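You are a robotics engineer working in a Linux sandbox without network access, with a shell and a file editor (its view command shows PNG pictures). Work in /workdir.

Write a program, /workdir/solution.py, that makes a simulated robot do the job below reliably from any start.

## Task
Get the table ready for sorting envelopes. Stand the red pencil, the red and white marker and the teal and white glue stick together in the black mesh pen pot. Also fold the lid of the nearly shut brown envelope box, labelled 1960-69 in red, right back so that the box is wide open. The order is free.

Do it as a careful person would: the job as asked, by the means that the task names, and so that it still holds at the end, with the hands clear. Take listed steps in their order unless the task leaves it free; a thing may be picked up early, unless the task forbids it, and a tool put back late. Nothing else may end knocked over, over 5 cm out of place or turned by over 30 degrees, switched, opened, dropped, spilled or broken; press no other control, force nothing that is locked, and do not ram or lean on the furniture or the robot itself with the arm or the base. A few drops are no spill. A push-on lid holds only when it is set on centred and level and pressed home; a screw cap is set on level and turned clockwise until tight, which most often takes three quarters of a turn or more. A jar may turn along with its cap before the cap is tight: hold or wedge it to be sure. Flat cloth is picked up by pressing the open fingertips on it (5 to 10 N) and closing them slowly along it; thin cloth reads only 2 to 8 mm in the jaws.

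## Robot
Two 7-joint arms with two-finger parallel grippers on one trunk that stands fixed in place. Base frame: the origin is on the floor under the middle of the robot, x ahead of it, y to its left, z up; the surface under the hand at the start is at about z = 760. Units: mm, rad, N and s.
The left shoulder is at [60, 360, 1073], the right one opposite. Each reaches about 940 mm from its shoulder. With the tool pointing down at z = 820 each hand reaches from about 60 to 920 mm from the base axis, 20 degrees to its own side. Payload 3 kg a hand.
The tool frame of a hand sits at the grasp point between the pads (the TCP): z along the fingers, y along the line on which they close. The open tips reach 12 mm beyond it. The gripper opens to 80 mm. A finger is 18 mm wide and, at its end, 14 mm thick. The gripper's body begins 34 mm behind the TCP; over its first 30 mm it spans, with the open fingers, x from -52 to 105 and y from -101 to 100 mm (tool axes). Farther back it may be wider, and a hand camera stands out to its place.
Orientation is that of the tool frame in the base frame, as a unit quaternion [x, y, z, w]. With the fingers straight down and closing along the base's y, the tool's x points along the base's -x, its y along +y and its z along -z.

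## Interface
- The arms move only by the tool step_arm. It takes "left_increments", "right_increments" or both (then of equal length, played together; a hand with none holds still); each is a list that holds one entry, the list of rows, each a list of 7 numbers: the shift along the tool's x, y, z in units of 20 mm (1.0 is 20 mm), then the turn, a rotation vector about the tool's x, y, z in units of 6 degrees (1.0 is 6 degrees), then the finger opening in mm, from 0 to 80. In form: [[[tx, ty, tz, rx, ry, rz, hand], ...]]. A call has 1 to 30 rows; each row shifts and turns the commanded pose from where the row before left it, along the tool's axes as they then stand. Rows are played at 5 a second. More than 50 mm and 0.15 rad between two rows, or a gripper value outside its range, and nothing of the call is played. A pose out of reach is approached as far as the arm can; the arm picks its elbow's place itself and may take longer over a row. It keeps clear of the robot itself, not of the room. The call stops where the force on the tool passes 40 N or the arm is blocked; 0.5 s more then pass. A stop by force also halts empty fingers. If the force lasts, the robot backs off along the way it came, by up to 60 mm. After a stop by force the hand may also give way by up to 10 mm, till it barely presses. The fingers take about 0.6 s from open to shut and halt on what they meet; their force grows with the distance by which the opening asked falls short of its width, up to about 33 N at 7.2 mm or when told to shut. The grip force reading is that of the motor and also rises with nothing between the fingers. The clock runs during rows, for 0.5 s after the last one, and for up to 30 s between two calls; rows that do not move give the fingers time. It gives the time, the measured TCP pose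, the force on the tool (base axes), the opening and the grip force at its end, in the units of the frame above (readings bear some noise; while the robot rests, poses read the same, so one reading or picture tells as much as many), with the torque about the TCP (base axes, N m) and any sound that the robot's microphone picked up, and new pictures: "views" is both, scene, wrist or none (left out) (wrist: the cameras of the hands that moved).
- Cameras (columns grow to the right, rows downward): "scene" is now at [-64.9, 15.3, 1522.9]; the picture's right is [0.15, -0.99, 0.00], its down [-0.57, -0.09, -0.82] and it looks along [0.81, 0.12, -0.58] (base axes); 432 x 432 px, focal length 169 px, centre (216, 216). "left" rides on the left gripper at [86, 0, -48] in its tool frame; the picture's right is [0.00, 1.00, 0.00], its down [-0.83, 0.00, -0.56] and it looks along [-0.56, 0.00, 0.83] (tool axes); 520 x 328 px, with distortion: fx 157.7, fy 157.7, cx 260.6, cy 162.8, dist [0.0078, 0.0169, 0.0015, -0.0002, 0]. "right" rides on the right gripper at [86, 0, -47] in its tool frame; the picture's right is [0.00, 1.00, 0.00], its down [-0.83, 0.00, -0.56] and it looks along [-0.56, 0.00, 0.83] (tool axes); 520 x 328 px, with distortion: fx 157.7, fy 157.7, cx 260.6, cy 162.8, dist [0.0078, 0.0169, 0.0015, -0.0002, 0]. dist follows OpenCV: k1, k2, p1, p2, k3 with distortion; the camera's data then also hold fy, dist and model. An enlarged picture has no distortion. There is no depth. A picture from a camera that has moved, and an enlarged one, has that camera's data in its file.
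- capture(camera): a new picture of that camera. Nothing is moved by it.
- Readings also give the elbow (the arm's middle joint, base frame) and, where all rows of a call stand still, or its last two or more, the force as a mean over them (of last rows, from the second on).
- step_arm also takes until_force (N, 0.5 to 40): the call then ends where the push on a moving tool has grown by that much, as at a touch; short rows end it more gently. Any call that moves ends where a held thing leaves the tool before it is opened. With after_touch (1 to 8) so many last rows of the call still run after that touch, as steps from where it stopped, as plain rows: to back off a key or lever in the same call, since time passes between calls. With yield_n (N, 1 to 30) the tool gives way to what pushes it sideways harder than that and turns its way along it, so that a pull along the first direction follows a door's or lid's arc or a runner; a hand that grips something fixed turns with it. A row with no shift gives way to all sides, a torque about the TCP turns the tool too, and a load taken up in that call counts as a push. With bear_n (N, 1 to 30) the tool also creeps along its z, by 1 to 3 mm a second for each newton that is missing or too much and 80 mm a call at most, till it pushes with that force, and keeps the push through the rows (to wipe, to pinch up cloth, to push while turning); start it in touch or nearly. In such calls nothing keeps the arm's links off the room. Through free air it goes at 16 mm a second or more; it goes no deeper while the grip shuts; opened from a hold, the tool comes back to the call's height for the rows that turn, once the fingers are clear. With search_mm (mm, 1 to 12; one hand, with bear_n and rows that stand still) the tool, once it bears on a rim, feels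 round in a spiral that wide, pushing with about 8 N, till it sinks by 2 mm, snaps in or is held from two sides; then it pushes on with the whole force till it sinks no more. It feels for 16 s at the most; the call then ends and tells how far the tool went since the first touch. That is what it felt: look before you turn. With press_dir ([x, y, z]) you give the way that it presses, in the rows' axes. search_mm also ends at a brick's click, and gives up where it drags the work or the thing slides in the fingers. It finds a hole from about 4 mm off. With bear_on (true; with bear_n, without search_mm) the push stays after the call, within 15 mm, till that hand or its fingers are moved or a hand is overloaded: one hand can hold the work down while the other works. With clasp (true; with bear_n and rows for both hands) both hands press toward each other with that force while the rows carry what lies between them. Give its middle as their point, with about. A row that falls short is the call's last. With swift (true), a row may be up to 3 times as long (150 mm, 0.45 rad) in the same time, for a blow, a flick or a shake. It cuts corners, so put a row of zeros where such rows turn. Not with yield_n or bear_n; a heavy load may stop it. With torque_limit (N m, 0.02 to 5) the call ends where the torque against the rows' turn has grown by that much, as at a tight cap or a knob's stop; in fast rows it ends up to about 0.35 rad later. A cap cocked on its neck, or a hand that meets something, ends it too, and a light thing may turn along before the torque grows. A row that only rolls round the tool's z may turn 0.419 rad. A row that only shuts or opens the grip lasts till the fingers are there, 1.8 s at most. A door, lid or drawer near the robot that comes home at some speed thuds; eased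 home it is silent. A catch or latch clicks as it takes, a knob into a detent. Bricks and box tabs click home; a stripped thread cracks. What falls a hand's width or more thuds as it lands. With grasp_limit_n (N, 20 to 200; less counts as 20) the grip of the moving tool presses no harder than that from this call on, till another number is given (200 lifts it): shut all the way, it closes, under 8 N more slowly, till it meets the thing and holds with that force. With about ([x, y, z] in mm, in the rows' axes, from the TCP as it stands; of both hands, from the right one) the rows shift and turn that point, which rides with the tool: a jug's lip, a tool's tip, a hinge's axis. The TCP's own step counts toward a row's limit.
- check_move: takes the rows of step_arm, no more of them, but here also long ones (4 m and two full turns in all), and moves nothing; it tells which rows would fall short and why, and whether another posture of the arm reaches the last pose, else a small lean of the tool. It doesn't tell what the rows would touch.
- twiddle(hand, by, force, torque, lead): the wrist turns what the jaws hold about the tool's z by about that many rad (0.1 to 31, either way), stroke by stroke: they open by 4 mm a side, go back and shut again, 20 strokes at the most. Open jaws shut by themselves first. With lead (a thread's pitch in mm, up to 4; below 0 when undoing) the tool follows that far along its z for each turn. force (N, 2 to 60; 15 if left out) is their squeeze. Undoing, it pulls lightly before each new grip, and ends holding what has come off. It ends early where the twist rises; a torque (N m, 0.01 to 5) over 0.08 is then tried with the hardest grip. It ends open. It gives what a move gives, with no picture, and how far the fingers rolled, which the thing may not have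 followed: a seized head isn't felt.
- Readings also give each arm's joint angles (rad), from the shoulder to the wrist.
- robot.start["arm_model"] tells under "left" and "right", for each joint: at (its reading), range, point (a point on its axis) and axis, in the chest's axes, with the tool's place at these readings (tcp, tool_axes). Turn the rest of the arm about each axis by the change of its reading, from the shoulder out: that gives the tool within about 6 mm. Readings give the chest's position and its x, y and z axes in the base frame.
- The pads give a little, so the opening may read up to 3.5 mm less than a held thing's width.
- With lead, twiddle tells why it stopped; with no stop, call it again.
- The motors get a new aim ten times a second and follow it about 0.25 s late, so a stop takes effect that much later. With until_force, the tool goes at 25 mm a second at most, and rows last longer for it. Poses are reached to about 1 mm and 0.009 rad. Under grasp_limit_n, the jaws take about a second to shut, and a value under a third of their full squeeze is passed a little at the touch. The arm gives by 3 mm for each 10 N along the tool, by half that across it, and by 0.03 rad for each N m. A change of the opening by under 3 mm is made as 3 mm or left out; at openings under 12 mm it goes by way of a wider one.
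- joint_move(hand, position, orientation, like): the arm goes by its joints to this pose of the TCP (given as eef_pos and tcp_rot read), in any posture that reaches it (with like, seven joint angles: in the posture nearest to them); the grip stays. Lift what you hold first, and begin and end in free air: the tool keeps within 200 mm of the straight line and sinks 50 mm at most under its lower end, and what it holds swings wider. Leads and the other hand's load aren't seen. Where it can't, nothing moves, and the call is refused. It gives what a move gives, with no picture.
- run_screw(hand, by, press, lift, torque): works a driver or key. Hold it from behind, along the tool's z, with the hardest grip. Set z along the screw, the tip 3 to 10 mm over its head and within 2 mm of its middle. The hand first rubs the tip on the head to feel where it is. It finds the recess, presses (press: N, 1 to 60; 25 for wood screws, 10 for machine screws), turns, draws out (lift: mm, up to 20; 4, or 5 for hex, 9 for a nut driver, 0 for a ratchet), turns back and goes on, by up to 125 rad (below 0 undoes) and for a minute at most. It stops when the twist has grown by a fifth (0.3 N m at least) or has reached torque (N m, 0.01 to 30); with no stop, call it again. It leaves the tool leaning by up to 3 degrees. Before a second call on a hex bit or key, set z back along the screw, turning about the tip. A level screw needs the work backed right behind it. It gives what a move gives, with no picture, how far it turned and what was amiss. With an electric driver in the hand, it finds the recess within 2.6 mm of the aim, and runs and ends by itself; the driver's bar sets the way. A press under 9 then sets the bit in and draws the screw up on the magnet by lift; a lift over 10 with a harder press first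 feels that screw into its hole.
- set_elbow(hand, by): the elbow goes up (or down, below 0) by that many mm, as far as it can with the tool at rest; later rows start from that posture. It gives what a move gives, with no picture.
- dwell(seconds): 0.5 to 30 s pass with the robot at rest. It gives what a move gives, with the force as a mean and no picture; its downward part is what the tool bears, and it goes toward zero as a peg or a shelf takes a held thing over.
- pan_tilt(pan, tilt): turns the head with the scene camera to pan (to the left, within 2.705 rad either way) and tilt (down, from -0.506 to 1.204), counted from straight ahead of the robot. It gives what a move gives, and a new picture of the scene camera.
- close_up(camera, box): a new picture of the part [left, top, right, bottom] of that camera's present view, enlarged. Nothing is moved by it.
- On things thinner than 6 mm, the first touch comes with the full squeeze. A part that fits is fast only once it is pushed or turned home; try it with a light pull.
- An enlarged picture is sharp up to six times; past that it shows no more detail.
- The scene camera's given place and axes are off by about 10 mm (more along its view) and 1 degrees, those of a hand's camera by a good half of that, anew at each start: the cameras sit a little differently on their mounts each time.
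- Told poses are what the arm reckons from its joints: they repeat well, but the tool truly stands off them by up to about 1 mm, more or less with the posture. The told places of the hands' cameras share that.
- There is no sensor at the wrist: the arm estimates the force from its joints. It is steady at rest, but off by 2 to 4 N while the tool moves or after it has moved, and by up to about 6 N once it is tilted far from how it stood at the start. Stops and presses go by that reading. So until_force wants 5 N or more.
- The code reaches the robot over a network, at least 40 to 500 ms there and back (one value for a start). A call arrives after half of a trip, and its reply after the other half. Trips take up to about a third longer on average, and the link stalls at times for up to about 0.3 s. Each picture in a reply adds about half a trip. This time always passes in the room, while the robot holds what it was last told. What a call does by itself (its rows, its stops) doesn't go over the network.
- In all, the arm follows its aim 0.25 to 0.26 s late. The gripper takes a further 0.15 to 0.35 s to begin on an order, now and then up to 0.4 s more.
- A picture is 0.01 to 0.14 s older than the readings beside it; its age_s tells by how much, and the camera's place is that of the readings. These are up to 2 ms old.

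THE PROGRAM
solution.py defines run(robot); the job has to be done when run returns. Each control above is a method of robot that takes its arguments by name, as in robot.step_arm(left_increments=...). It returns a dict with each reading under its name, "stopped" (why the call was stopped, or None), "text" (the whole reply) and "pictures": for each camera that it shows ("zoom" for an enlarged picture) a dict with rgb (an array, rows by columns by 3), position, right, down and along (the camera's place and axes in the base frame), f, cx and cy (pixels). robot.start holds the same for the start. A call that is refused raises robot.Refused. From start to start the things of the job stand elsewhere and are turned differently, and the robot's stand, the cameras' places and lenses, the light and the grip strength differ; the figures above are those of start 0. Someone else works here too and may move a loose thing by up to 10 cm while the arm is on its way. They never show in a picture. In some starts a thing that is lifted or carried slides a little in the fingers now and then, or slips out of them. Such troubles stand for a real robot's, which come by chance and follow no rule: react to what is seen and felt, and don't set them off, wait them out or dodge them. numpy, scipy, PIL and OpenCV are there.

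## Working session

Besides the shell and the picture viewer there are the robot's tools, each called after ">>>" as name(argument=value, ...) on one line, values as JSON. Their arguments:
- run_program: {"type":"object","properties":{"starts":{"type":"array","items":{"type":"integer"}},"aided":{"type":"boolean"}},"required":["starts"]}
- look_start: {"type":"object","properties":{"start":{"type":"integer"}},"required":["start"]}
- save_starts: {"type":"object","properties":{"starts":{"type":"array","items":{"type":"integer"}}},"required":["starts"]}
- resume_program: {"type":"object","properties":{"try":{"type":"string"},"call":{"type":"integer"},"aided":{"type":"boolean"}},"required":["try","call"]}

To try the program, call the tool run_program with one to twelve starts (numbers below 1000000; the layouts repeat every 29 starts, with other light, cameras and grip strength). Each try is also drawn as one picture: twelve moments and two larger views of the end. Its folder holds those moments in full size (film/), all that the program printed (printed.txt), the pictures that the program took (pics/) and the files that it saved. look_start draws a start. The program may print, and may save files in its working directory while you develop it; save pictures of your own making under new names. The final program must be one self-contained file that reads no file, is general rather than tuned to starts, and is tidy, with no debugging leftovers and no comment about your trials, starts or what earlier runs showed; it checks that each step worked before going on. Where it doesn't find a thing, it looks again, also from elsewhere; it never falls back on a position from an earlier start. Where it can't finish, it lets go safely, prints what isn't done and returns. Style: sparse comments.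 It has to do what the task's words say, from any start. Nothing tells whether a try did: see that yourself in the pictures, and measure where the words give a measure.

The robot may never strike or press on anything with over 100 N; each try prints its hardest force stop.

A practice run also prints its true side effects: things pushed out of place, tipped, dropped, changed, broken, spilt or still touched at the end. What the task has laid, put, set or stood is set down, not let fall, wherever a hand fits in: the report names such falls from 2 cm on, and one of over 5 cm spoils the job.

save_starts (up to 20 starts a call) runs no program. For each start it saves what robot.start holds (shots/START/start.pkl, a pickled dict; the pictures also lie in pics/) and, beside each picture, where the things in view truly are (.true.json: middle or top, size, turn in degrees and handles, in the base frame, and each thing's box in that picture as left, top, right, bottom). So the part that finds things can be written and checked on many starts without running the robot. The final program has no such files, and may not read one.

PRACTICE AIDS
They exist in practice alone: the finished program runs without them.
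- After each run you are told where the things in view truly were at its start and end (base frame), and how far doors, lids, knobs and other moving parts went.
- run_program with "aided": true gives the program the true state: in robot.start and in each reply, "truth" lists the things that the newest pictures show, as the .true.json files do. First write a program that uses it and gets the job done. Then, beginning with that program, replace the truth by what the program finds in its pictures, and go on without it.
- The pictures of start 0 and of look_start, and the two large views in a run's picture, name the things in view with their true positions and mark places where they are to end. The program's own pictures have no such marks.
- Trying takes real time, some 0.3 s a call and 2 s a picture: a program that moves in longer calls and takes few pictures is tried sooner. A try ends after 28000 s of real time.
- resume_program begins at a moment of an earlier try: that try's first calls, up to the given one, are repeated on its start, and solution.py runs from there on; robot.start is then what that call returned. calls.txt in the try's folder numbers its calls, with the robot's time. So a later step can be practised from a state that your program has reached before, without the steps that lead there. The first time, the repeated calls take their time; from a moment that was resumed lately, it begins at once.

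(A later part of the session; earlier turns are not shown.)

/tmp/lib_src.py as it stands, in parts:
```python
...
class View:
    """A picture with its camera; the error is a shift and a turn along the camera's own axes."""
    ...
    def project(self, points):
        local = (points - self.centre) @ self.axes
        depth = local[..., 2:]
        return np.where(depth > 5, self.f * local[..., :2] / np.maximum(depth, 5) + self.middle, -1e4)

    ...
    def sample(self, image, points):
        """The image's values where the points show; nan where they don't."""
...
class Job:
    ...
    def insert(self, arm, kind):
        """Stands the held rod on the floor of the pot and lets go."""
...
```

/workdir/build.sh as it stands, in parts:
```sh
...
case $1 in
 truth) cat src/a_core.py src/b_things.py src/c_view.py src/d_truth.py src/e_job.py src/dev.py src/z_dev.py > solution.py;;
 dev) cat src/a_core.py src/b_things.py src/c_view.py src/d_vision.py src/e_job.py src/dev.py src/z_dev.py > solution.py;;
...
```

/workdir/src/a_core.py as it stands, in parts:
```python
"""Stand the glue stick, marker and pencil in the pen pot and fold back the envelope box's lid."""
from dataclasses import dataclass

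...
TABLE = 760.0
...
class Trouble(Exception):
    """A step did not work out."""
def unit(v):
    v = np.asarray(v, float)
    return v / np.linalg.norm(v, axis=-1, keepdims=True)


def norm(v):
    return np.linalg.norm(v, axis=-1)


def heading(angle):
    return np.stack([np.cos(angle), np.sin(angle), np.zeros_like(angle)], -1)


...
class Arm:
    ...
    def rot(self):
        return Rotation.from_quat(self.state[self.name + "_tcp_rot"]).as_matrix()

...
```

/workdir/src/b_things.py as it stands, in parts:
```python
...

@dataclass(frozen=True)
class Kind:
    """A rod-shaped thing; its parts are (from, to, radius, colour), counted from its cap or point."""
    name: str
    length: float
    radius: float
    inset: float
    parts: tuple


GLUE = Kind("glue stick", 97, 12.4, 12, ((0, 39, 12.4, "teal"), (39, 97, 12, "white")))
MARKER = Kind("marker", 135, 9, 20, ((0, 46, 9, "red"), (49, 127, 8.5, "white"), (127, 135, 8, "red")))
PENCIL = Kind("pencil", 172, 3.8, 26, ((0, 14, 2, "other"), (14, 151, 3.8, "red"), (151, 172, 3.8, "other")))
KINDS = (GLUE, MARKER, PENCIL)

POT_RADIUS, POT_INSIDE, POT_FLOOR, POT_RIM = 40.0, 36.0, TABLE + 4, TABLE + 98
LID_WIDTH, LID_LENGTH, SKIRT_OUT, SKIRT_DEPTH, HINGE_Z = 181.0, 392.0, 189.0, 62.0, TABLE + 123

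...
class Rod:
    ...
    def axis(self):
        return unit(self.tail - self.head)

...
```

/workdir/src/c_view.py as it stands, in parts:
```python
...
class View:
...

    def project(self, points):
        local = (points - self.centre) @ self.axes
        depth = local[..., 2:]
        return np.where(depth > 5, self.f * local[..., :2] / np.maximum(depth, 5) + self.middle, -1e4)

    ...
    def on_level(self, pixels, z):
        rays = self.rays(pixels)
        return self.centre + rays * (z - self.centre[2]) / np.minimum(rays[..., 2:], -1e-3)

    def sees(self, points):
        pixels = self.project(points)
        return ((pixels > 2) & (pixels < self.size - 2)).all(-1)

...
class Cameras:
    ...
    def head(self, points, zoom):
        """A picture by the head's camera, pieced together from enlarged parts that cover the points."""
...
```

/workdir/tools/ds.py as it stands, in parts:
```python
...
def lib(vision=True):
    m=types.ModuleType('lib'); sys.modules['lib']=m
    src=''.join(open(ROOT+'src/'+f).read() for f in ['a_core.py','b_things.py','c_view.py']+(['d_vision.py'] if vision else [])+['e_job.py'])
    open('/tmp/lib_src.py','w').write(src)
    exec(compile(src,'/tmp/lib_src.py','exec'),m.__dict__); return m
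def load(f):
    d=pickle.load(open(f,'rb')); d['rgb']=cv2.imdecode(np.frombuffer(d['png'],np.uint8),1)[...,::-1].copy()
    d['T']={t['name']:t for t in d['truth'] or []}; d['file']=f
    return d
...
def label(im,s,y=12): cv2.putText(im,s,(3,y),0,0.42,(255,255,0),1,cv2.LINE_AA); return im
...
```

View /workdir/view/m.png

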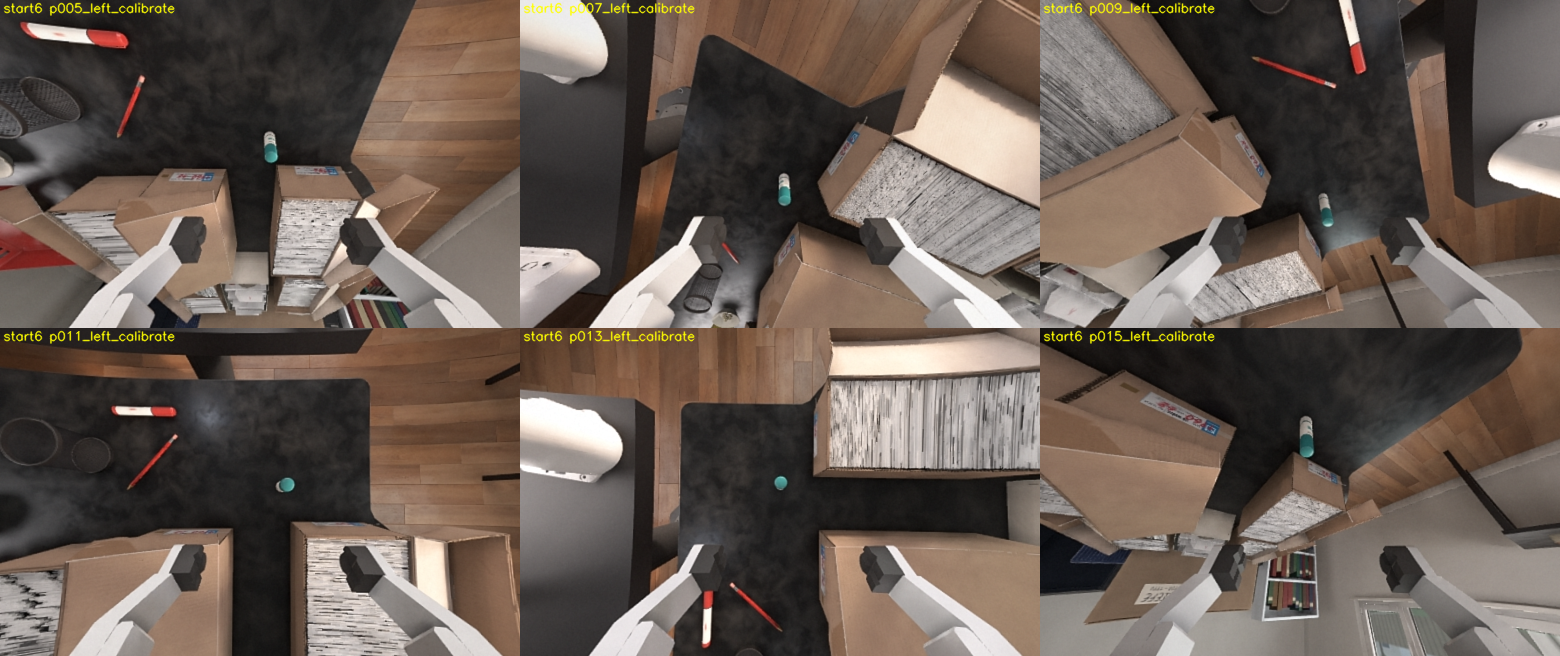

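```bash
cd /workdir && cat > src/v1_calib.py <<'E'


# ---------------------------------------------------------------- seeing

def level_grid(centre, span, step, z):
    """Points of a level plane round the centre, by rows of x and columns of y."""
    xs, ys = (c + np.arange(-int(s / step), int(s / step) + 1) * step for c, s in zip(centre, span))
    return np.stack(np.meshgrid(xs, ys, [z], indexing="ij"), -1)[:, :, 0]


def brightness(view):
    return np.log(view.rgb.astype(np.float32).mean(2) + 12)


def landmarks(view):
    """Rays to marked spots of a view, along the camera's own axes, and what the spots look like from above."""
    grid = level_grid(view.centre, (480, 480), 1.5, TABLE)
    flat = view.sample(brightness(view), grid)
    seen = ndimage.binary_erosion(np.isfinite(flat), iterations=6)
    flat = np.nan_to_num(flat, nan=float(np.nanmedian(flat)))
    flat = np.uint8(128 + 127 * np.tanh(2.5 * (flat - cv2.GaussianBlur(flat, (0, 0), 14))))
    spots, looks = cv2.SIFT_create(2500, contrastThreshold=0.02).detectAndCompute(flat, np.uint8(seen))
    if len(spots) < 2:
        return None
    points = grid[0, 0] + 1.5 * np.array([[spot.pt[1] - 0.25, spot.pt[0] - 0.25, 0] for spot in spots])
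    return unit(points - view.centre) @ view.axes, looks


def camera_error(views):
    """How a hand's camera sits off its told place, such that its rays to the same spot meet."""
    marks = [(view, mark) for view in views for mark in [landmarks(view)] if mark]
    pairs = []
    for (a, (rays_a, looks_a)), (b, (rays_b, looks_b)) in combinations(marks, 2):
        pairs += [(a.centre, a.axes, rays_a[m.queryIdx], b.centre, b.axes, rays_b[m.trainIdx])
                  for m, other in cv2.BFMatcher().knnMatch(looks_a, looks_b, k=2) if m.distance < 0.75 * other.distance]
    if len(pairs) < 30:
        raise Trouble("too little to see for setting up the camera")
    centre_a, axes_a, rays_a, centre_b, axes_b, rays_b = map(np.array, zip(*pairs))

    def misses(error):
        spin = Rotation.from_rotvec(error[3:]).as_matrix()
        u, v = np.einsum("nij,nj->ni", axes_a @ spin, rays_a), np.einsum("nij,nj->ni", axes_b @ spin, rays_b)
        base = unit(centre_b - centre_a + (axes_b - axes_a) @ error[:3])
        return (np.cross(u, v) * base).sum(1) / np.hypot(norm(np.cross(u, base)), norm(np.cross(v, base)))

    scale = np.repeat([6.0, 0.012], 3)
    error = np.zeros(6)
    for spread in (0.012, 0.004, 0.0015):
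        near = np.abs(misses(error)) < 5 * spread
        error = least_squares(lambda e: np.append(misses(e)[near] / spread, 0.5 * e / scale), error,
                              x_scale=scale, loss="cauchy").x
    return error
E
sed -i 's/^from dataclasses import dataclass/from dataclasses import dataclass\nfrom itertools import combinations/' src/a_core.py
cp src/v1_calib.py src/d_vision.py
cat > tools/tcal.py <<'E'
import sys,time; sys.path.insert(0,'tools')
from ds import *
np.set_printoptions(precision=2,suppress=True,linewidth=200)
L=lib()
E={}
try: E=pickle.load(open('view/errs.pk','rb'))
except Exception: pass
for r in sys.argv[1:]:
    for arm in ('left','right'):
        ds=[load(f) for f in sorted(glob.glob(f'{r}/p*_{arm}_calibrate.pkl'))][:6]
        if len(ds)<6: continue
        vs=[L.View(d) for d in ds]; t=time.time()
        e=L.camera_error(vs); t=time.time()-t
        E[r,arm]=e
        # finger check: dark pad centroids -> tool frame points on plane z=0
        d=ds[0]; v=L.View(d,e); s=d['state']; pos=np.array(s[arm+'_eef_pos']); rot=L.Rotation.from_quat(s[arm+'_tcp_rot']).as_matrix()
        e2=L.camera_error(vs[:2]+vs[3:5])
        print(r[5:],arm[0],e[:3],np.degrees(e[3:]),'sub',(e2-e)[:3],np.degrees(e2-e)[3:],'%.1fs'%t,v.project(pos+rot@[9,40,12]),v.project(pos+rot@[9,-40,12]))
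pickle.dump(E,open('view/errs.pk','wb'))
E
python tools/tcal.py runs/011_start0 runs/012_start{1,4,13,15,26} runs/013_start{2,3,5,6}
```

```text
011_start0 l [-5.53  3.88 -2.22] [ 0.52  0.01 -0.3 ] sub [-0.58  0.09  0.27] [0.03 0.07 0.13] 1.1s [336.47 209.77] [202.33 209.15]
011_start0 r [ 1.59 -2.08  1.11] [-0.02  0.26 -0.4 ] sub [ 0.29 -0.58  0.45] [-0.06 -0.02 -0.  ] 1.1s [325.86 220.15] [187.01 219.57]
012_start1 l [  1.76  -2.34 -17.2 ] [-0.46  0.1  -0.16] sub [ 0.   -0.03 -0.68] [ 0.02 -0.04 -0.01] 1.3s [317.19 210.29] [198.92 209.87]
012_start1 r [6.94 3.68 4.55] [ 0.49 -0.36  0.27] sub [-3.77 -0.78  2.73] [-0.1   0.45 -0.13] 1.3s [321.95 212.81] [178.32 213.11]
012_start4 l [-2.3   6.2  -5.34] [ 0.46 -0.16  0.28] sub [ 1.31 -5.93  2.11] [-0.77 -0.23  0.01] 1.2s [330.55 203.6 ] [200.68 203.83]
012_start4 r [2.77 0.22 2.72] [-0.06 -0.17  0.23] sub [-1.22 -0.24  0.46] [-0.04  0.15  0.  ] 1.2s [327.27 216.87] [186.24 217.03]
012_start13 l [-3.6  -3.88  2.32] [ 0.24  0.4  -0.56] sub [ 5.2   0.94 -4.08] [ 0.16 -0.69  0.6 ] 1.3s [335.69 223.72] [195.35 222.89]
012_start13 r [-5.62  7.05  5.34] [-0.54 -0.17  0.35] sub [1.17 2.47 2.96] [ 0.34 -0.22  0.05] 1.0s [344.07 203.69] [198.94 204.36]
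012_start15 l [-5.23  3.16  2.47] [0.34 0.13 0.41] sub [ 0.38 -0.82 -0.63] [-0.13 -0.07 -0.21] 1.3s [339.07 212.07] [198.04 213.11]
012_start15 r [-4.55 -4.68  7.53] [-0.2   0.21 -0.26] sub [-0.01  0.13  1.32] [ 0.   -0.02  0.18] 1.1s [341.8  228.68] [191.58 228.16]
012_start26 l [-4.68 -1.9   3.68] [-0.58 -0.22  0.19] sub [ 0.39  0.08 -0.5 ] [ 0.01 -0.04  0.04] 1.1s [340.62 217.66] [197.72 217.88]
012_start26 r [ -1.01  -2.92 -14.17] [ 0.23  0.14 -0.25] sub [0.   0.05 0.85] [-0.01 -0.01  0.14] 1.2s [321.65 212.77] [202.01 212.4 ]
013_start2 l [ 1.06 -0.75 -7.47] [-0.49  0.34 -0.47] sub [-0.04  0.16  3.37] [-0.    0.06 -0.29] 1.3s [321.64 210.81] [194.61 210.05]
013_start2 r [-0.13 -1.68 -6.36] [ 0.34 -0.2   0.12] sub [-0.75  2.45  5.82] [ 0.24 -0.01  0.41] 1.3s [327.41 216.07] [198.36 216.27]
013_start3 l [-1.5   0.71 -6.36] [-0.02  0.11 -0.7 ] sub [ 2.25 -2.23  0.68] [-0.28 -0.25 -0.13] 1.2s [325.7  211.46] [197.8  209.71]
013_start3 r [-4.07 -2.04  8.04] [-0.45  0.28 -0.31] sub [-0.01 -0.07 -2.69] [ 0.02  0.02 -0.06] 1.2s [341.18 223.31] [190.44 222.27]
013_start5 l [-0.78  1.69  4.8 ] [-0.46 -0.68  0.  ] sub [0.   0.04 0.26] [-0.  -0.  -0.1] 1.3s [337.19 213.14] [192.36 212.5 ]
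013_start5 r [-0.6   3.1  -1.14] [ 0.12  0.64 -0.22] sub [ 0.12 -0.19 -0.58] [ 0.    0.09 -0.17] 1.2s [327.46 209.88] [191.86 209.64]
013_start6 l [-7.15  1.51  5.37] [-0.06 -0.24 -0.25] sub [1.38 0.6  0.31] [ 0.09 -0.18  0.08] 1.0s [347.83 215.99] [202.16 215.13]
013_start6 r [ 2.    0.9  -5.71] [ 0.04 -0.15 -0.18] sub [-3.51 -3.82 -7.02] [-0.44  0.47 -0.27] 1.3s [323.29 211.45] [194.26 210.85]
```

```bash
cd /workdir && cat > tools/tfing.py <<'E'
import sys; sys.path.insert(0,'tools')
from ds import *
L=lib(); E=pickle.load(open('view/errs.pk','rb')); ims=[]
for (r,arm),e in list(E.items())[:20]:
    d=load(sorted(glob.glob(f'{r}/p*_{arm}_calibrate.pkl'))[3]); v=L.View(d,e); s=d['state']
    pos=np.array(s[arm+'_eef_pos']); rot=L.Rotation.from_quat(s[arm+'_tcp_rot']).as_matrix()
    ys,zs=np.meshgrid(np.arange(-70,70,0.4),np.arange(22,-22,-0.4))
    o=v.sample(v.rgb.astype(np.float32),pos+np.stack([0*ys+9,ys,zs],-1)@rot.T); o=np.nan_to_num(o).astype(np.uint8)
    for y in(-54,-40,40,54): o[::3,int((y+70)/0.4)]=(0,255,0)
    o[25,::3]=(0,255,0)
    ims.append(label(o,r[5:]+arm[0]))
grid(ims,4)
E
python tools/tfing.py
```

```text
(no output)
```

View /workdir/view/m.png

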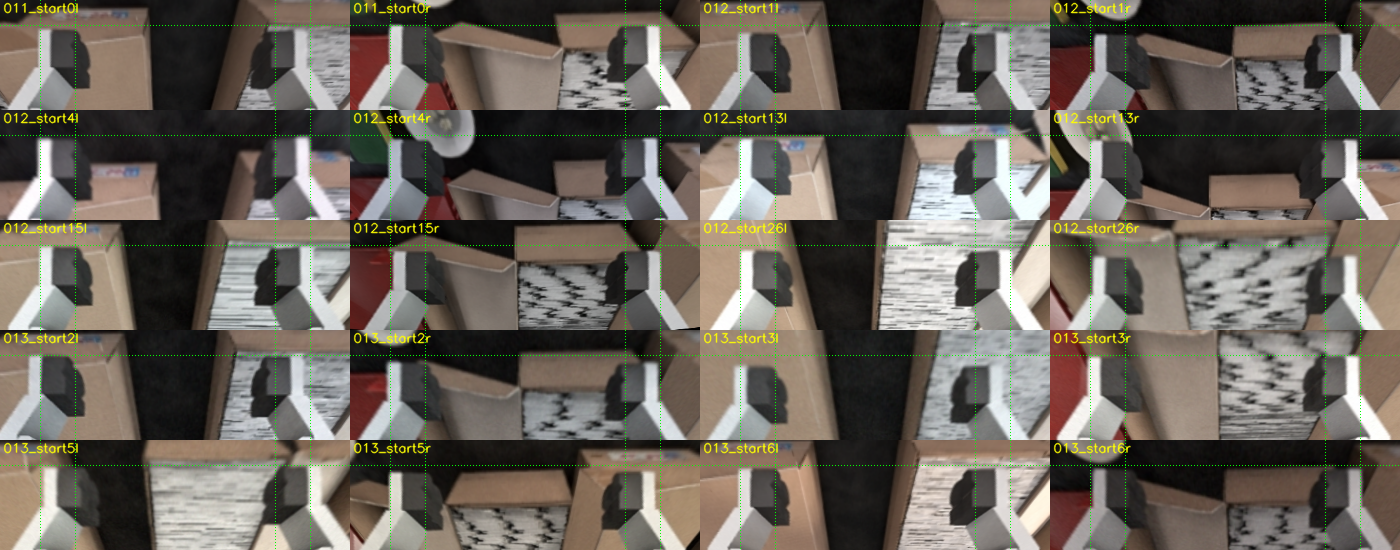

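```bash
cd /workdir && python - <<'E'
s=open('src/v1_calib.py').read()
i=s.index("    def misses(error):")
s=s[:i]+'''    def misses(error):
        """By what angle each pair of rays misses sideways, and along the base line the table or the floor."""
        spin = Rotation.from_rotvec(error[3:]).as_matrix()
        u, v = np.einsum("nij,nj->ni", axes_a @ spin, rays_a), np.einsum("nij,nj->ni", axes_b @ spin, rays_b)
        a, b = centre_a + axes_a @ error[:3], centre_b + axes_b @ error[:3]
        base = unit(b - a)
        aside = (np.cross(u, v) * base).sum(1) / np.hypot(norm(np.cross(u, base)), norm(np.cross(v, base)))
        along = []
        for z in (TABLE, 0):
            on_a, on_b = u * (z - a[:, 2:]) / u[:, 2:], v * (z - b[:, 2:]) / v[:, 2:]
            way = unit(base * [1, 1, 0])
            along.append(((a + on_a - b - on_b) * way).sum(1) / np.hypot(norm(on_a), norm(on_b)))
        return np.array([aside, *along])

    scale = np.repeat([6.0, 0.012], 3)
    error = np.zeros(6)
    for spread, levels in ((0.012, False), (0.004, False), (0.003, True), (0.0015, True)):
        near = np.abs(misses(error)) < 4 * spread
        near[1:] &= near[0] & levels
        error = least_squares(lambda e: np.append(misses(e)[near] / spread, 0.5 * e / scale), error,
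                              x_scale=scale, loss="cauchy").x
    return error
'''
open('src/v1_calib.py','w').write(s)
E
cp src/v1_calib.py src/d_vision.py
cat > tools/tcal.py <<'E'
import sys,time; sys.path.insert(0,'tools')
from ds import *
np.set_printoptions(precision=2,suppress=True,linewidth=200)
L=lib()
E={}
try: E=pickle.load(open('view/errs.pk','rb'))
except Exception: pass
def tips(ds,e,arm):
    acc=[]
    for d in ds:
        v=L.View(d,e); s=d['state']; pos=np.array(s[arm+'_eef_pos']); rot=L.Rotation.from_quat(s[arm+'_tcp_rot']).as_matrix()
        ys,zs=np.meshgrid(np.arange(-70,70.01,0.2),np.arange(22,-22,-0.2))
        acc.append(v.sample(v.rgb.astype(np.float32).min(2),pos+np.stack([0*ys+9,ys,zs],-1)@rot.T))
    m=np.min(acc,0); out=[]
    for sg in(-1,1):
        sel=(ys[0]*sg>42)&(ys[0]*sg<62); p=m[(zs[:,0]<6)&(zs[:,0]>1)][:,sel].mean(0); w=np.clip(p-0.6*p.max(),0,None); y=(w*ys[0][sel]).sum()/w.sum()
        col=m[:,np.abs(ys[0]-y)<1].mean(1); top=col[(zs[:,0]<6)&(zs[:,0]>1)].mean(); z=zs[np.argmax(col>0.55*top),0]
        out+=[y,z]
    return np.array([(out[0]+out[2])/2,(out[2]-out[0])/2,(out[1]+out[3])/2])
A=[];B=[];D=[]
for r in sys.argv[1:]:
    for arm in ('left','right'):
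        ds=[load(f) for f in sorted(glob.glob(f'{r}/p*_{arm}_calibrate.pkl'))][:6]
        if len(ds)<6: continue
        vs=[L.View(d) for d in ds]; e=L.camera_error(vs); E[r,arm]=e
        A.append(tips(ds,e,arm)); e2=L.camera_error(vs[:2]+vs[3:5]); D.append(np.r_[(e2-e)[:3],np.degrees(e2-e)[3:]])
        print(r[5:],arm[0],e[:3],np.degrees(e[3:]),'sub',D[-1],'tips',A[-1])
print(np.mean(A,0),np.std(A,0),'sub rms',np.sqrt(np.mean(np.square(D),0)))
pickle.dump(E,open('view/errs.pk','wb'))
E
python tools/tcal.py runs/011_start0 runs/012_* runs/013_*
```

```text
011_start0 l [-5.41  3.82 -2.32] [ 0.53  0.02 -0.26] sub [ 0.    0.02 -0.12  0.01  0.01  0.14] tips [-0.73 51.83 10.6 ]
011_start0 r [ 1.73 -1.24  0.59] [ 0.06  0.25 -0.37] sub [-0.93  0.58  0.82  0.09  0.09 -0.1 ] tips [ 0.27 51.64 10.3 ]
012_start1 l [  1.73  -2.33 -17.57] [-0.5   0.11 -0.22] sub [ 0.49 -0.56 -2.28 -0.04 -0.07 -0.15] tips [-0.55 51.99  8.3 ]
012_start1 r [7.88 1.66 2.77] [ 0.21 -0.44  0.39] sub [-0.13  2.13  1.79  0.3  -0.03 -0.26] tips [-0.27 51.45  9.3 ]
012_start13 l [-3.58 -3.01  1.78] [ 0.34  0.4  -0.54] sub [ 5.08  0.33 -0.64  0.05 -0.63  0.23] tips [-0.17 51.73  9.7 ]
012_start13 r [-5.68  6.83  4.99] [-0.6  -0.14  0.42] sub [-0.3   0.24  0.71  0.05  0.04 -0.14] tips [-0.64 51.67 10.2 ]
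012_start15 l [-4.2   4.09  2.84] [0.44 0.   0.28] sub [ 1.15 -0.07 -0.05 -0.02 -0.15 -0.17] tips [ 0.28 52.18 10.6 ]
012_start15 r [-4.75 -4.32  7.76] [-0.19  0.25 -0.18] sub [-0.1   0.19  0.98  0.04 -0.02  0.13] tips [ 0.27 51.32  9.6 ]
012_start2 l [ 2.98 -1.87 -6.43] [-0.59  0.13 -0.46] sub [-2.64  2.51 -1.79  0.35  0.31  0.08] tips [-1.58 53.29 13.9 ]
012_start2 r [-0.38 -0.45 -7.05] [ 0.43 -0.18  0.01] sub [ 0.03  0.   -2.04  0.01  0.01  0.15] tips [-0.84 51.85  8.2 ]
012_start26 l [-4.93 -1.47  3.52] [-0.54 -0.19  0.19] sub [ 0.46 -0.07  0.24 -0.01 -0.05 -0.01] tips [ 0.01 51.88  9.9 ]
012_start26 r [ -0.97  -2.91 -14.83] [ 0.21  0.14 -0.18] sub [ 0.02  0.03 -0.21  0.02 -0.01  0.08] tips [-0.19 51.14  8.3 ]
012_start4 l [-2.75  5.8  -5.69] [ 0.38 -0.1   0.23] sub [-0.09 -0.27  1.86 -0.01  0.01  0.06] tips [-0.89 52.26 10.2 ]
012_start4 r [ 2.44 -0.04  2.85] [-0.16 -0.09  0.38] sub [-0.85  0.06  1.3   0.03  0.08 -0.05] tips [-0.95 51.7  10.6 ]
013_start10 l [-2.05 -2.32 -1.73] [ 0.12 -0.66  0.12] sub [ 1.63 -0.13  1.24  0.03 -0.2   0.11] tips [-0.25 52.01  9.5 ]
013_start10 r [2.8  2.98 3.73] [-0.29 -0.11  0.65] sub [-0.24 -0.1   0.37  0.    0.04  0.01] tips [-0.4  51.71  9.5 ]
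013_start11 l [ 3.79 -1.21 11.46] [ 0.3   0.01 -0.05] sub [-0.23  0.75  2.2   0.1   0.06  0.05] tips [ 0.14 51.76 10.7 ]
013_start11 r [-0.54  4.73 -2.58] [ 0.45  0.35 -0.28] sub [ 0.43 -0.5  -0.26 -0.06 -0.03 -0.03] tips [-1.01 51.02 10.4 ]
013_start12 l [-0.85  1.53 -0.68] [ 0.06 -0.53  0.02] sub [ 0.48 -0.16 -1.41  0.01 -0.09 -0.06] tips [-0.48 51.94  9.6 ]
013_start12 r [-1.18  3.11 -9.27] [ 0.65  0.23 -0.13] sub [ 0.08 -4.65 -3.58 -0.54  0.13 -0.42] tips [-1.35 51.9   7.8 ]
013_start2 l [ 2.97 -2.51 -7.59] [-0.69  0.12 -0.51] sub [-1.93  1.75 -1.24  0.2   0.23  0.02] tips [-1.46 53.83 14.2 ]
013_start2 r [-0.88  0.44 -5.55] [ 0.53 -0.12  0.17] sub [-0.02  0.11  2.62  0.04 -0.06  0.04] tips [-1.41 50.93  7.7 ]
013_start20 l [ 0.79 -5.34 -7.28] [0.16 0.18 0.4 ] sub [ 0.52  0.32  0.6   0.05 -0.05 -0.01] tips [-0.28 51.95 10.  ]
013_start20 r [-3.73  2.55  6.79] [ 0.41 -0.01  0.18] sub [ 0.02 -0.61 -1.36 -0.07  0.    0.11] tips [ 0.12 51.61 10.5 ]
013_start25 l [  0.44   2.83 -11.03] [ 0.3  -0.79  0.49] sub [ 0.01 -0.1   1.13 -0.02 -0.01  0.  ] tips [ 1.32 51.69 10.7 ]
013_start25 r [ 6.05  0.94 -4.2 ] [ 0.25 -0.1  -0.44] sub [-0.76 -0.29  1.66 -0.02  0.06  0.22] tips [ 0.58 51.66  9.3 ]
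013_start3 l [-1.5   0.71 -6.02] [-0.06  0.11 -0.71] sub [ 2.3  -2.34  0.23 -0.26 -0.27  0.23] tips [-2.71 51.39  8.5 ]
013_start3 r [-4.05 -2.03  7.07] [-0.45  0.3  -0.16] sub [-0.02 -0.09 -2.37  0.02  0.01 -0.17] tips [-1.08 52.38 10.9 ]
013_start5 l [-0.75  1.74  5.88] [-0.45 -0.65  0.11] sub [ 0.33  1.33 -0.4   0.18 -0.01  0.08] tips [ 2.83 52.81 12.5 ]
013_start5 r [-0.57  3.14 -1.48] [ 0.08  0.69 -0.17] sub [ 0.17 -0.32 -1.46  0.01  0.02 -0.26] tips [-0.49 51.36  9.3 ]
013_start6 l [-8.08  2.55  5.27] [ 0.05 -0.13 -0.25] sub [ 0.52  0.33  0.01  0.06 -0.06  0.05] tips [-1.03 51.75 10.2 ]
013_start6 r [ 0.68 -0.49 -7.94] [-0.1  -0.01 -0.2 ] sub [-2.25 -2.38 -1.36 -0.27  0.33 -0.19] tips [-0.23 52.94 11.2 ]
013_start7 l [3.71 0.38 7.3 ] [-0.   -0.22  0.23] sub [-0.07 -0.03  0.73 -0.03  0.01  0.03] tips [-0.98 52.64 11.4 ]
013_start7 r [ 4.14 -0.86  3.66] [ 0.41 -0.19 -0.11] sub [-0.26  0.13  2.08 -0.01 -0.03  0.1 ] tips [ 0.22 50.96  7.8 ]
013_start8 l [1.89 4.96 4.86] [0.17 0.16 1.18] sub [-0.03  0.12 -0.06  0.02  0.01 -0.06] tips [ 0.05 52.02 10.  ]
013_start8 r [ 2.45  0.15 -1.69] [-0.08 -0.2  -0.09] sub [-0.22  0.52  0.33  0.08  0.   -0.11] tips [ 0.11 52.34 10.1 ]
013_start9 l [ 7.6  -0.12 -4.95] [-0.55  0.34  0.3 ] sub [-0.29 -0.12 -1.3  -0.01  0.02  0.06] tips [ 0.19 51.69 10.  ]
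013_start9 r [-3.67  3.75 -7.76] [-0.28  0.59 -0.48] sub [-0.96 -1.77  3.86 -0.22  0.11  0.1 ] tips [-0.19 51.79  9.7 ]
[-0.36 51.9  10.03] [0.89 0.6  1.4 ] sub rms [1.21 1.2  1.55 0.15 0.15 0.14]
```

```bash
cd /workdir && cat > tools/tcol.py <<'E'
import sys; sys.path.insert(0,'tools')
from ds import *
L=lib(); E=pickle.load(open('view/errs.pk','rb')); ims=[]
for r in sorted(glob.glob('runs/01[23]_*'))[:16]:
    for kind in ('glue','marker','pencil'):
        fs=sorted(glob.glob(f'{r}/p*lookagain-{kind}.pkl'))
        if not fs: continue
        d=load(fs[0]); im=d['rgb'][:, 130:390]
        ims.append(label(cv2.resize(im,None,fx=0.6,fy=0.6,interpolation=cv2.INTER_AREA),r[9:]))
grid(ims,10)
E
python tools/tcol.py
```

```text
(no output)
```

View /workdir/view/m.png

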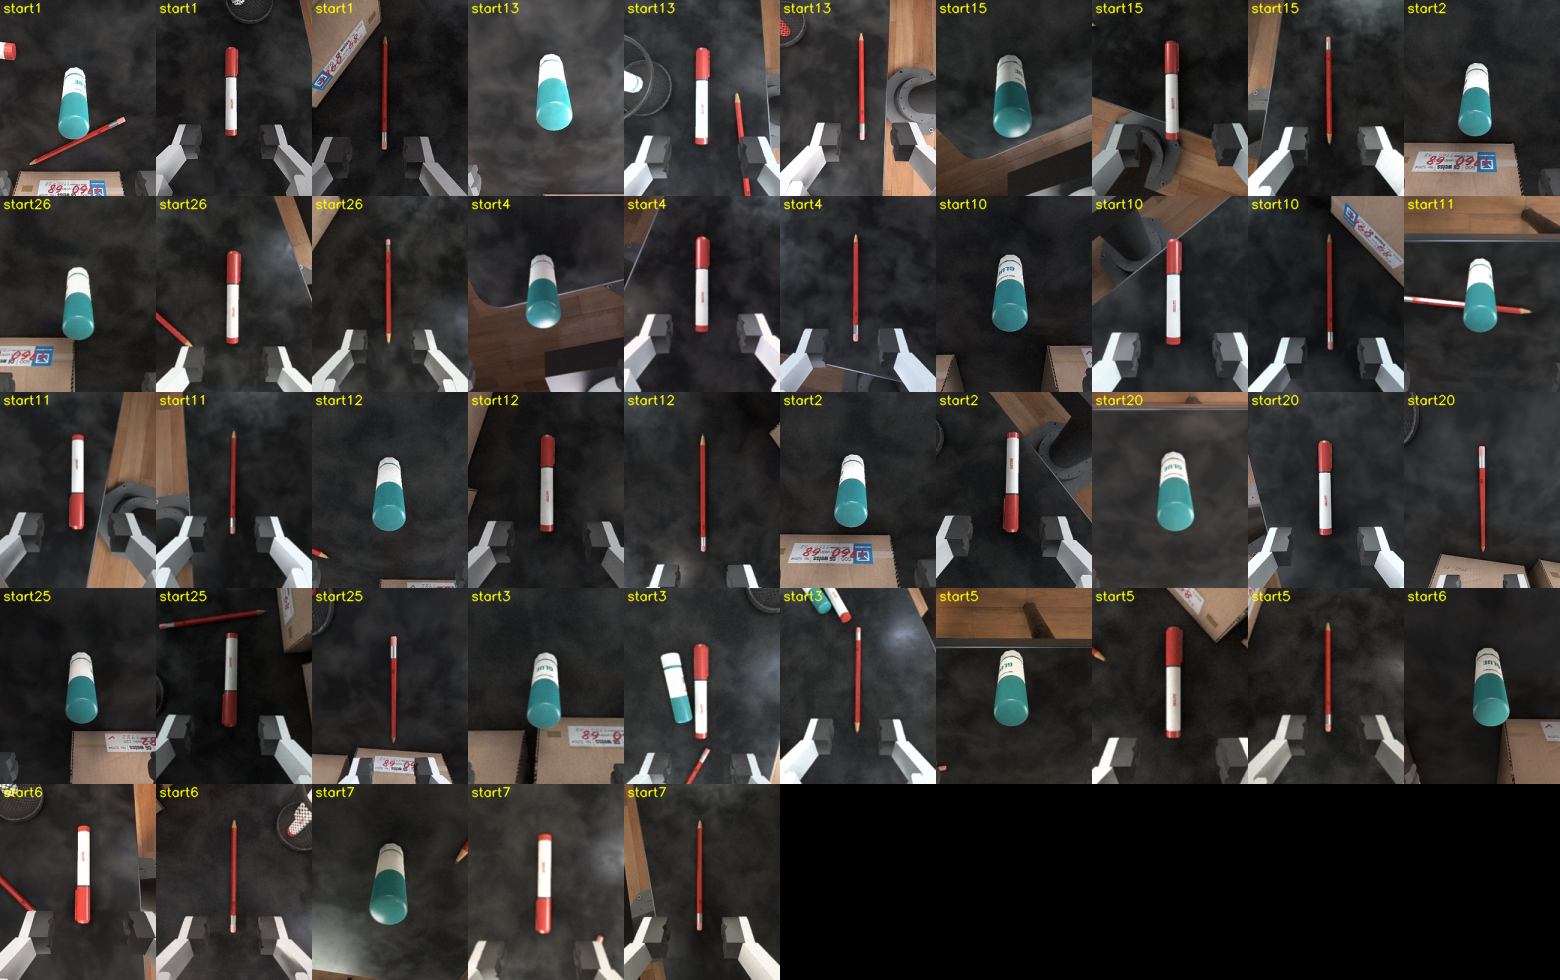

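```bash
cd /workdir && python - <<'E'
s=open('src/b_things.py').read()
i=s.index('@dataclass(frozen=True)'); j=s.index('KINDS =')
s=s[:i]+'''@dataclass(frozen=True)
class Kind:
    """A rod-shaped thing. Its tinted parts and its outline of (place, radius) count from its cap or point."""
    name: str
    length: float
    radius: float
    inset: float
    tint: int
    tinted: tuple
    outline: tuple


RED, TEAL, LIGHT = range(3)
GLUE = Kind("glue stick", 97, 12.4, 12, TEAL, ((0, 39),), ((0, 11.5), (2, 12.4), (39, 12.4), (41, 12)))
MARKER = Kind("marker", 135, 9, 20, RED, ((0, 46), (127, 135)), ((0, 8), (3, 9.2), (46, 9.2), (49, 8.3)))
PENCIL = Kind("pencil", 172, 3.8, 26, RED, ((16, 151),), ((0, 0.6), (16, 3.8)))
'''+s[j:]
open('src/b_things.py','w').write(s)
s=open('src/c_view.py').read()
s=s.replace('''    def project(self, points):''','''    @cached_property
    def tints(self):
        """How red and how teal each pixel is, from 0 to 1, and the logarithm of how light."""
        r, g, b = cv2.split(cv2.GaussianBlur(self.rgb.astype(np.float32), (0, 0), 0.6))
        red = (r - np.maximum(g, b) - 0.8 * np.maximum(g - b, 0)) / (r + 20)
        teal = (np.minimum(g, b) - r - 0.8 * np.abs(g - b)) / (g + 20)
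        light = np.log(np.minimum(np.minimum(r, g), b) + 15)
        return cv2.merge([np.clip((red - 0.17) / 0.25, 0, 1), np.clip((teal - 0.1) / 0.22, 0, 1), light])

    def project(self, points):''')
open('src/c_view.py','w').write(s)
E
sed -i 's/^from itertools import combinations/from functools import cached_property\nfrom itertools import combinations/' src/a_core.py
cat > src/v2_rods.py <<'E'


def is_tinted(kind, along):
    return np.any([(along >= start) & (along <= end) for start, end in kind.tinted], 0)


def rod_scores(view, kind, heads, axes, lowest=0):
    """From 0 to 1, how well the picture shows a rod at each place; only what is above a height counts."""
    along = np.linspace(0, kind.length, 22)[1:-1]
    along = np.append(along, [kind.tinted[0][0] - 5, kind.tinted[0][1] + 6])
    line = heads[:, None] + along[:, None] * axes[:, None]
    side = unit(np.cross(axes, view.centre - heads))[:, None]
    flank = side * (kind.radius + 2.5 + 1.5 * norm(line - view.centre)[..., None] / view.f)
    points = np.stack([line + kind.radius * np.cross(side, axes[:, None]), line + flank, line - flank])
    middle, left, right = view.sample(view.tints, points)
    apart = middle - 0.7 * np.maximum(left, right) - 0.3 * np.minimum(left, right)
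    tinted = is_tinted(kind, along)
    pale = np.clip(apart[..., LIGHT] / 0.5, -0.3, 1) - middle[..., kind.tint]
    marks = np.nan_to_num(np.where(tinted, apart[..., kind.tint], pale))
    if kind is PENCIL:
        marks = np.where(tinted, np.fmax(marks, 0.6 * pale), marks)
    counts = (line[..., 2] > lowest)[:, :-2]
    shares = [(marks[:, :-2] * (counts & part)).sum(1) / np.maximum((counts & part).sum(1), 1)
              for part in (tinted[:-2], ~tinted[:-2])]
    weight = 0.85 if kind is PENCIL else 0.5
    overrun = np.nan_to_num(middle[:, -2:, kind.tint]).mean(1)
    return weight * shares[0] + (1 - weight) * shares[1] - 0.1 * overrun


def draw_rod(kind, rod, eye, rays, soft):
    """How far each ray meets the rod, and how far a tinted part of it, with edges softened over an angle."""
    start, slope = (eye - rod.head) @ rod.axis, rays @ rod.axis
    offset, across = eye - rod.head - start * rod.axis, rays - slope[:, None] * rod.axis
    sine = np.maximum(norm(across), 0.02)
    reach = -(across @ offset) / sine ** 2
    miss, along = norm(offset + reach[:, None] * across), start + reach * slope
    radius = np.interp(along, *np.transpose(kind.outline))
    chord = np.sqrt(np.maximum(radius ** 2 - miss ** 2, 0) + 0.3) * slope / sine
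    blur = soft * norm(eye - rod.head - np.clip(along, 0, kind.length)[:, None] * rod.axis)

    def ramp(mm):
        return np.clip(0.5 + 0.5 * mm / blur, 0, 1)

    cover = ramp(radius - miss) * ramp((kind.length / 2 + np.abs(chord) - np.abs(along - kind.length / 2)) * sine)
    tint = sum((ramp((along - chord - low) * sine) if low > 0 else 1)
               * (ramp((high - along + chord) * sine) if high < kind.length else 1) for low, high in kind.tinted)
    return cover, cover * tint


def fit_rod(view, kind, place, start, doubt=lambda p: ()):
    """The numbers for which place(numbers) is the rod that the picture shows, and what is left unexplained."""
    numbers = np.array(start, float)
    for margin, soft in ((7, 1.5), (3, 0.5)):
        rod = place(numbers)
        distance = norm(rod.middle - view.centre)
        corners = view.project(np.array([end + 25 * way for end in (rod.head, rod.tail) for way in (*np.eye(3), *-np.eye(3))]))
        low, high = np.clip(corners.min(0), 0, view.size - 2), np.clip(corners.max(0), 2, view.size)
        stride = max(1, int(0.6 * soft * view.f / distance))
        pixels = np.mgrid[int(low[0]):int(high[0]):stride, int(low[1]):int(high[1]):stride].reshape(2, -1).T
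        rays = view.rays(pixels + 0.5)
        soft = max(soft / distance, 1.3 / view.f)
        near = draw_rod(kind, rod, view.centre, rays, soft + margin / distance)[0] > 0
        rays, seen = rays[near], view.tints[pixels[near, 1], pixels[near, 0]]
        cover, tint = draw_rod(kind, rod, view.centre, rays, soft)
        if min((cover < 0.1).sum(), (tint > 0.5).sum()) < 8:
            return numbers, np.inf
        ground = np.median(seen[cover < 0.1, LIGHT])
        rise = max(np.percentile(seen[cover - tint >= 0.5 * (cover - tint).max(), LIGHT], 60) - ground, 0.4)
        solid = np.maximum(seen[:, kind.tint], np.clip((seen[:, LIGHT] - ground) / rise * 1.4 - 0.3, 0, 1))

        def misses(p):
            cover, tint = draw_rod(kind, place(p), view.centre, rays, soft)
            return np.concatenate([np.append(0.7 * (cover - solid), tint - seen[:, kind.tint]) * 30 / len(rays) ** 0.5,
                                   doubt(p)])

        fit = least_squares(lambda shift: misses(numbers + shift - 100), np.full(len(numbers), 100.0),
                            diff_step=1e-3, xtol=2e-4, max_nfev=15)
        numbers = numbers + fit.x - 100
    return numbers, fit.cost


def lying(kind, p):
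    """A rod flat on the table: its middle, and its heading in degrees."""
    middle, way = np.array([p[0], p[1], TABLE + kind.radius]), heading(np.radians(p[2])) * kind.length / 2
    return Rod(middle - way, middle + way)


def upright(kind, p, sign):
    """A rod on end, its head up or, with a sign of -1, down."""
    middle, way = np.array([p[0], p[1], TABLE + kind.length / 2]), sign * Z * kind.length / 2
    return Rod(middle + way, middle - way)


def find_rod(view, kind, allowed):
    """The rod of that kind on the table, with its middle at a place that is allowed, or None."""
    rows, columns = np.nonzero(view.tints[..., kind.tint] > 0.4)
    pixels, cap = np.column_stack([columns, rows]) + 0.5, np.mean(kind.tinted[0])

    def seeds(z):
        points = view.on_level(pixels, z)
        points = points[allowed(points, kind.length / 2 - cap + 5)]
        return points[np.unique(np.round(points[:, :2] / 3), axis=0, return_index=True)[1]]

    caps = seeds(TABLE + kind.radius)
    caps = caps[::len(caps) // 700 + 1]
    angles = np.tile(np.arange(0, 360, 5 if kind is PENCIL else 10), len(caps))
    axes = heading(np.radians(angles))
    heads = np.repeat(caps, len(angles) // max(len(caps), 1), 0) - cap * axes
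    ways = [(partial(lying, kind), heads, axes, angles[:, None])]
    for sign in (1, -1) if kind is not PENCIL else ():
        heads = seeds(TABLE + kind.length / 2 + sign * (kind.length / 2 - cap)) + sign * cap * Z
        ways.append((partial(upright, kind, sign=sign), heads, np.tile(-sign * Z, (len(heads), 1)), heads[:, :0]))
    best = (0.5, None)
    for place, heads, axes, more in ways:
        middles = heads + axes * kind.length / 2
        kept = allowed(middles, 0)
        if kept.any():
            scores = rod_scores(view, kind, heads[kept], axes[kept])
            if scores.max() > 0.35:
                start = np.append(middles[kept][scores.argmax(), :2], more[kept][scores.argmax()])
                numbers, left = fit_rod(view, kind, place, start)
                rod = place(numbers)
                score = rod_scores(view, kind, rod.head[None], rod.axis[None])[0]
                if DEBUG: print('   ',kind.name,rod.middle.round(1),rod.axis.round(2),'coarse %.2f fine %.2f left %.1f'%(scores.max(),score,left))
                best = max(best, (score, rod), key=lambda pair: pair[0])
    return best[1]
DEBUG=False
E
sed -i 's/^from functools import cached_property/from functools import cached_property, partial/' src/a_core.py
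cat > tools/mk.sh <<'E'
cd /workdir; cat src/v[0-9]_*.py > src/d_vision.py
E
cat > tools/trod.py <<'E'
import sys,time,re; sys.path.insert(0,'tools')
from ds import *
np.set_printoptions(precision=2,suppress=True,linewidth=200)
L=lib(); E=pickle.load(open('view/errs.pk','rb'))
K={'glue':(L.GLUE,'glue stick'),'marker':(L.MARKER,'marker pen'),'pencil':(L.PENCIL,'pencil')}
def near(c,span): return lambda p,m: (np.abs(p-c)[:,:2]<span+m).all(1)
res={k:[] for k in K}; bad=[]; ts=[]
for r in sys.argv[1:]:
  for k,(kind,name) in K.items():
    last=None;cnt=0
    for f in sorted(glob.glob(f'{r}/p*lookagain-{k}.pkl')):
        d=load(f)
        if name not in d['T']: continue
        cnt+=1
        if cnt>9: break
        t=d['T'][name]; c=np.array(t['centre']); v=L.View(d,E[r,d['cam']]); t0=time.time()
        rod=L.find_rod(v,kind,near(c+[10,-8,0],45)); ts.append(time.time()-t0)
        if rod is None: print(f,'NONE',c,v.sees(c)); bad.append(f); continue
        e=rod.middle-c; dy=0
        if kind is not L.GLUE: dy=(np.degrees(np.arctan2(-rod.axis[1],-rod.axis[0]))-t['yaw']+180)%360-180
        a=rod.axis if not rod.standing else L.X
        sc=L.rod_scores(v,kind,rod.head[None],rod.axis[None])[0]
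        res[k].append([e@a,e@np.cross(L.Z,a),e[2],dy,sc])
        if np.linalg.norm(e)>3.5 or abs(dy)>2.5: print(f,np.array(res[k][-1])); bad.append(f)
for k in K: a=np.array(res[k]); print(k,len(a),'median',np.median(a,0),'rms',a.std(0),'min score',a[:,4].min())
print('time',np.mean(ts),np.max(ts)); open('view/bad.txt','w').write(' '.join(bad))
E
sh tools/mk.sh; python tools/trod.py runs/011_start0 runs/012_* runs/013_*
```

```text
runs/011_start0/p132_left_z_lookagain-pencil.pkl [   7.06   -0.33   -0.2  -179.79    0.97]
runs/011_start0/p134_left_z_lookagain-pencil.pkl [   7.04   -0.61   -0.2  -179.86    0.97]
runs/012_start1/p143_left_z_lookagain-marker.pkl NONE [ 366. -215.  822.] True
runs/012_start1/p145_left_z_lookagain-marker.pkl NONE [ 366. -215.  822.] True
runs/012_start1/p147_left_z_lookagain-marker.pkl NONE [ 366. -215.  822.] True
runs/012_start1/p447_right_z_lookagain-pencil.pkl [  6.4   -0.36  -0.2  179.77   0.96]
runs/012_start13/p130_right_z_lookagain-pencil.pkl [   6.85    0.49   -0.2  -179.83    0.93]
runs/012_start15/p271_left_z_lookagain-pencil.pkl [   5.9    -0.51   -0.2  -179.52    0.97]
runs/012_start15/p273_left_z_lookagain-pencil.pkl [   5.94   -0.44   -0.2  -179.51    0.97]
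runs/012_start2/p045_left_z_lookagain-glue.pkl [-3.56 -1.02  0.5   0.    0.84]
runs/012_start2/p047_left_z_lookagain-glue.pkl [-3.5  -1.27  0.5   0.    0.9 ]
runs/012_start2/p049_left_z_lookagain-glue.pkl [-3.77 -1.58  0.5   0.    0.92]
runs/013_start10/p136_left_z_lookagain-pencil.pkl [   6.31   -0.74   -0.2  -179.92    0.99]
runs/013_start11/p123_right_z_lookagain-pencil.pkl [  6.74  -0.17  -0.2  179.97   0.97]
runs/013_start12/p148_left_z_lookagain-pencil.pkl [  8.24   0.76  -0.2  179.98   0.97]
runs/013_start12/p150_left_z_lookagain-pencil.pkl [-3.94 -0.4  -0.2   0.17  0.94]
runs/013_start2/p045_left_z_lookagain-glue.pkl [-3.99 -1.43  0.5   0.    0.86]
runs/013_start2/p047_left_z_lookagain-glue.pkl [-4.41 -1.27  0.5   0.    0.87]
runs/013_start2/p049_left_z_lookagain-glue.pkl [-4.32 -1.53  0.5   0.    0.92]
runs/013_start2/p076_left_z_lookagain-glue.pkl [ 1.26 -3.48 -0.6   0.    0.79]
runs/013_start2/p083_left_z_lookagain-glue.pkl [ 0.99 -3.98  0.4   0.    0.94]
runs/013_start2/p090_left_z_lookagain-glue.pkl [ 0.37 -3.77  0.4   0.    0.81]
runs/013_start2/p275_left_z_lookagain-marker.pkl NONE [387.  80. 769.] True
runs/013_start2/p276_left_lookagain-marker.pkl NONE [387.  80. 769.] True
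runs/013_start2/p284_left_z_lookagain-marker.pkl [ 3.7   0.53  0.   -0.44  0.99]
runs/013_start20/p193_left_z_lookagain-pencil.pkl [  6.57   0.88  -0.2  179.88   0.94]
runs/013_start25/p154_right_z_lookagain-pencil.pkl [  5.13  -0.74  -0.2  179.8    0.96]
runs/013_start25/p156_right_z_lookagain-pencil.pkl [  5.98  -0.81  -0.2  179.7    0.92]
runs/013_start3/p290_left_z_lookagain-marker.pkl [ 2.31 -3.19  0.    0.7   0.99]
runs/013_start3/p292_left_z_lookagain-marker.pkl [ 2.69 -3.8   0.    0.51  0.99]
runs/013_start3/p297_left_z_lookagain-marker.pkl [ 2.37 -2.86  0.    0.76  0.97]
runs/013_start3/p299_left_z_lookagain-marker.pkl [ 2.42 -3.32  0.    0.47  0.99]
runs/013_start3/p306_left_z_lookagain-marker.pkl [ 2.7  -3.7   0.    0.4   0.99]
runs/013_start3/p311_left_z_lookagain-marker.pkl [ 2.09 -3.01  0.    0.35  1.  ]
runs/013_start3/p313_left_z_lookagain-marker.pkl [ 2.29 -3.13  0.    0.48  0.99]
runs/013_start3/p518_left_z_lookagain-pencil.pkl [-3.77  1.05 -0.2  -0.1   0.98]
runs/013_start3/p520_left_z_lookagain-pencil.pkl [-3.88  1.57 -0.2   0.48  0.98]
runs/013_start3/p521_left_lookagain-pencil.pkl [-4.14  1.62 -0.2   0.46  0.98]
runs/013_start3/p529_right_z_lookagain-pencil.pkl [-3.48 -0.95 -0.2  -0.11  0.97]
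runs/013_start3/p531_right_z_lookagain-pencil.pkl [-3.82 -1.59 -0.2   0.21  0.97]
runs/013_start3/p533_right_z_lookagain-pencil.pkl [-3.99 -1.67 -0.2   0.08  0.91]
runs/013_start5/p168_left_z_lookagain-pencil.pkl [-3.94  1.26 -0.2   0.    0.99]
runs/013_start5/p170_left_z_lookagain-pencil.pkl [-4.39  2.16 -0.2   0.03  0.98]
runs/013_start5/p172_left_z_lookagain-pencil.pkl [-4.97  2.43 -0.2   0.01  0.94]
runs/013_start7/p131_left_z_lookagain-pencil.pkl [-3.94 -0.91 -0.2  -0.13  0.63]
runs/013_start7/p132_left_lookagain-pencil.pkl [-3.9  -0.94 -0.2  -0.13  0.64]
runs/013_start8/p403_left_z_lookagain-pencil.pkl [   6.36   -0.24   -0.2  -179.59    0.98]
runs/013_start8/p405_left_z_lookagain-pencil.pkl [-3.54  0.36 -0.2   0.34  0.93]
runs/013_start9/p136_left_z_lookagain-pencil.pkl [   7.57    0.21   -0.2  -179.71    0.97]
runs/013_start9/p138_left_z_lookagain-pencil.pkl [   8.69    0.36   -0.2  -179.73    0.74]
runs/013_start9/p139_left_lookagain-pencil.pkl [-3.74 -0.43 -0.2   0.07  0.77]
glue 80 median [-0.04 -0.69  0.5   0.    0.89] rms [1.47 1.24 0.38 0.   0.04] min score 0.7918070467809837
marker 79 median [ 0.86 -1.22  0.   -0.25  0.99] rms [1.05 1.23 0.37 0.45 0.05] min score 0.728814423084259
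pencil 72 median [-1.98 -0.07 -0.2   0.14  0.97] rms [ 3.92  0.91  0.   81.72  0.07] min score 0.6319822788238526
time 0.2716463541580459 0.9624345302581787
```

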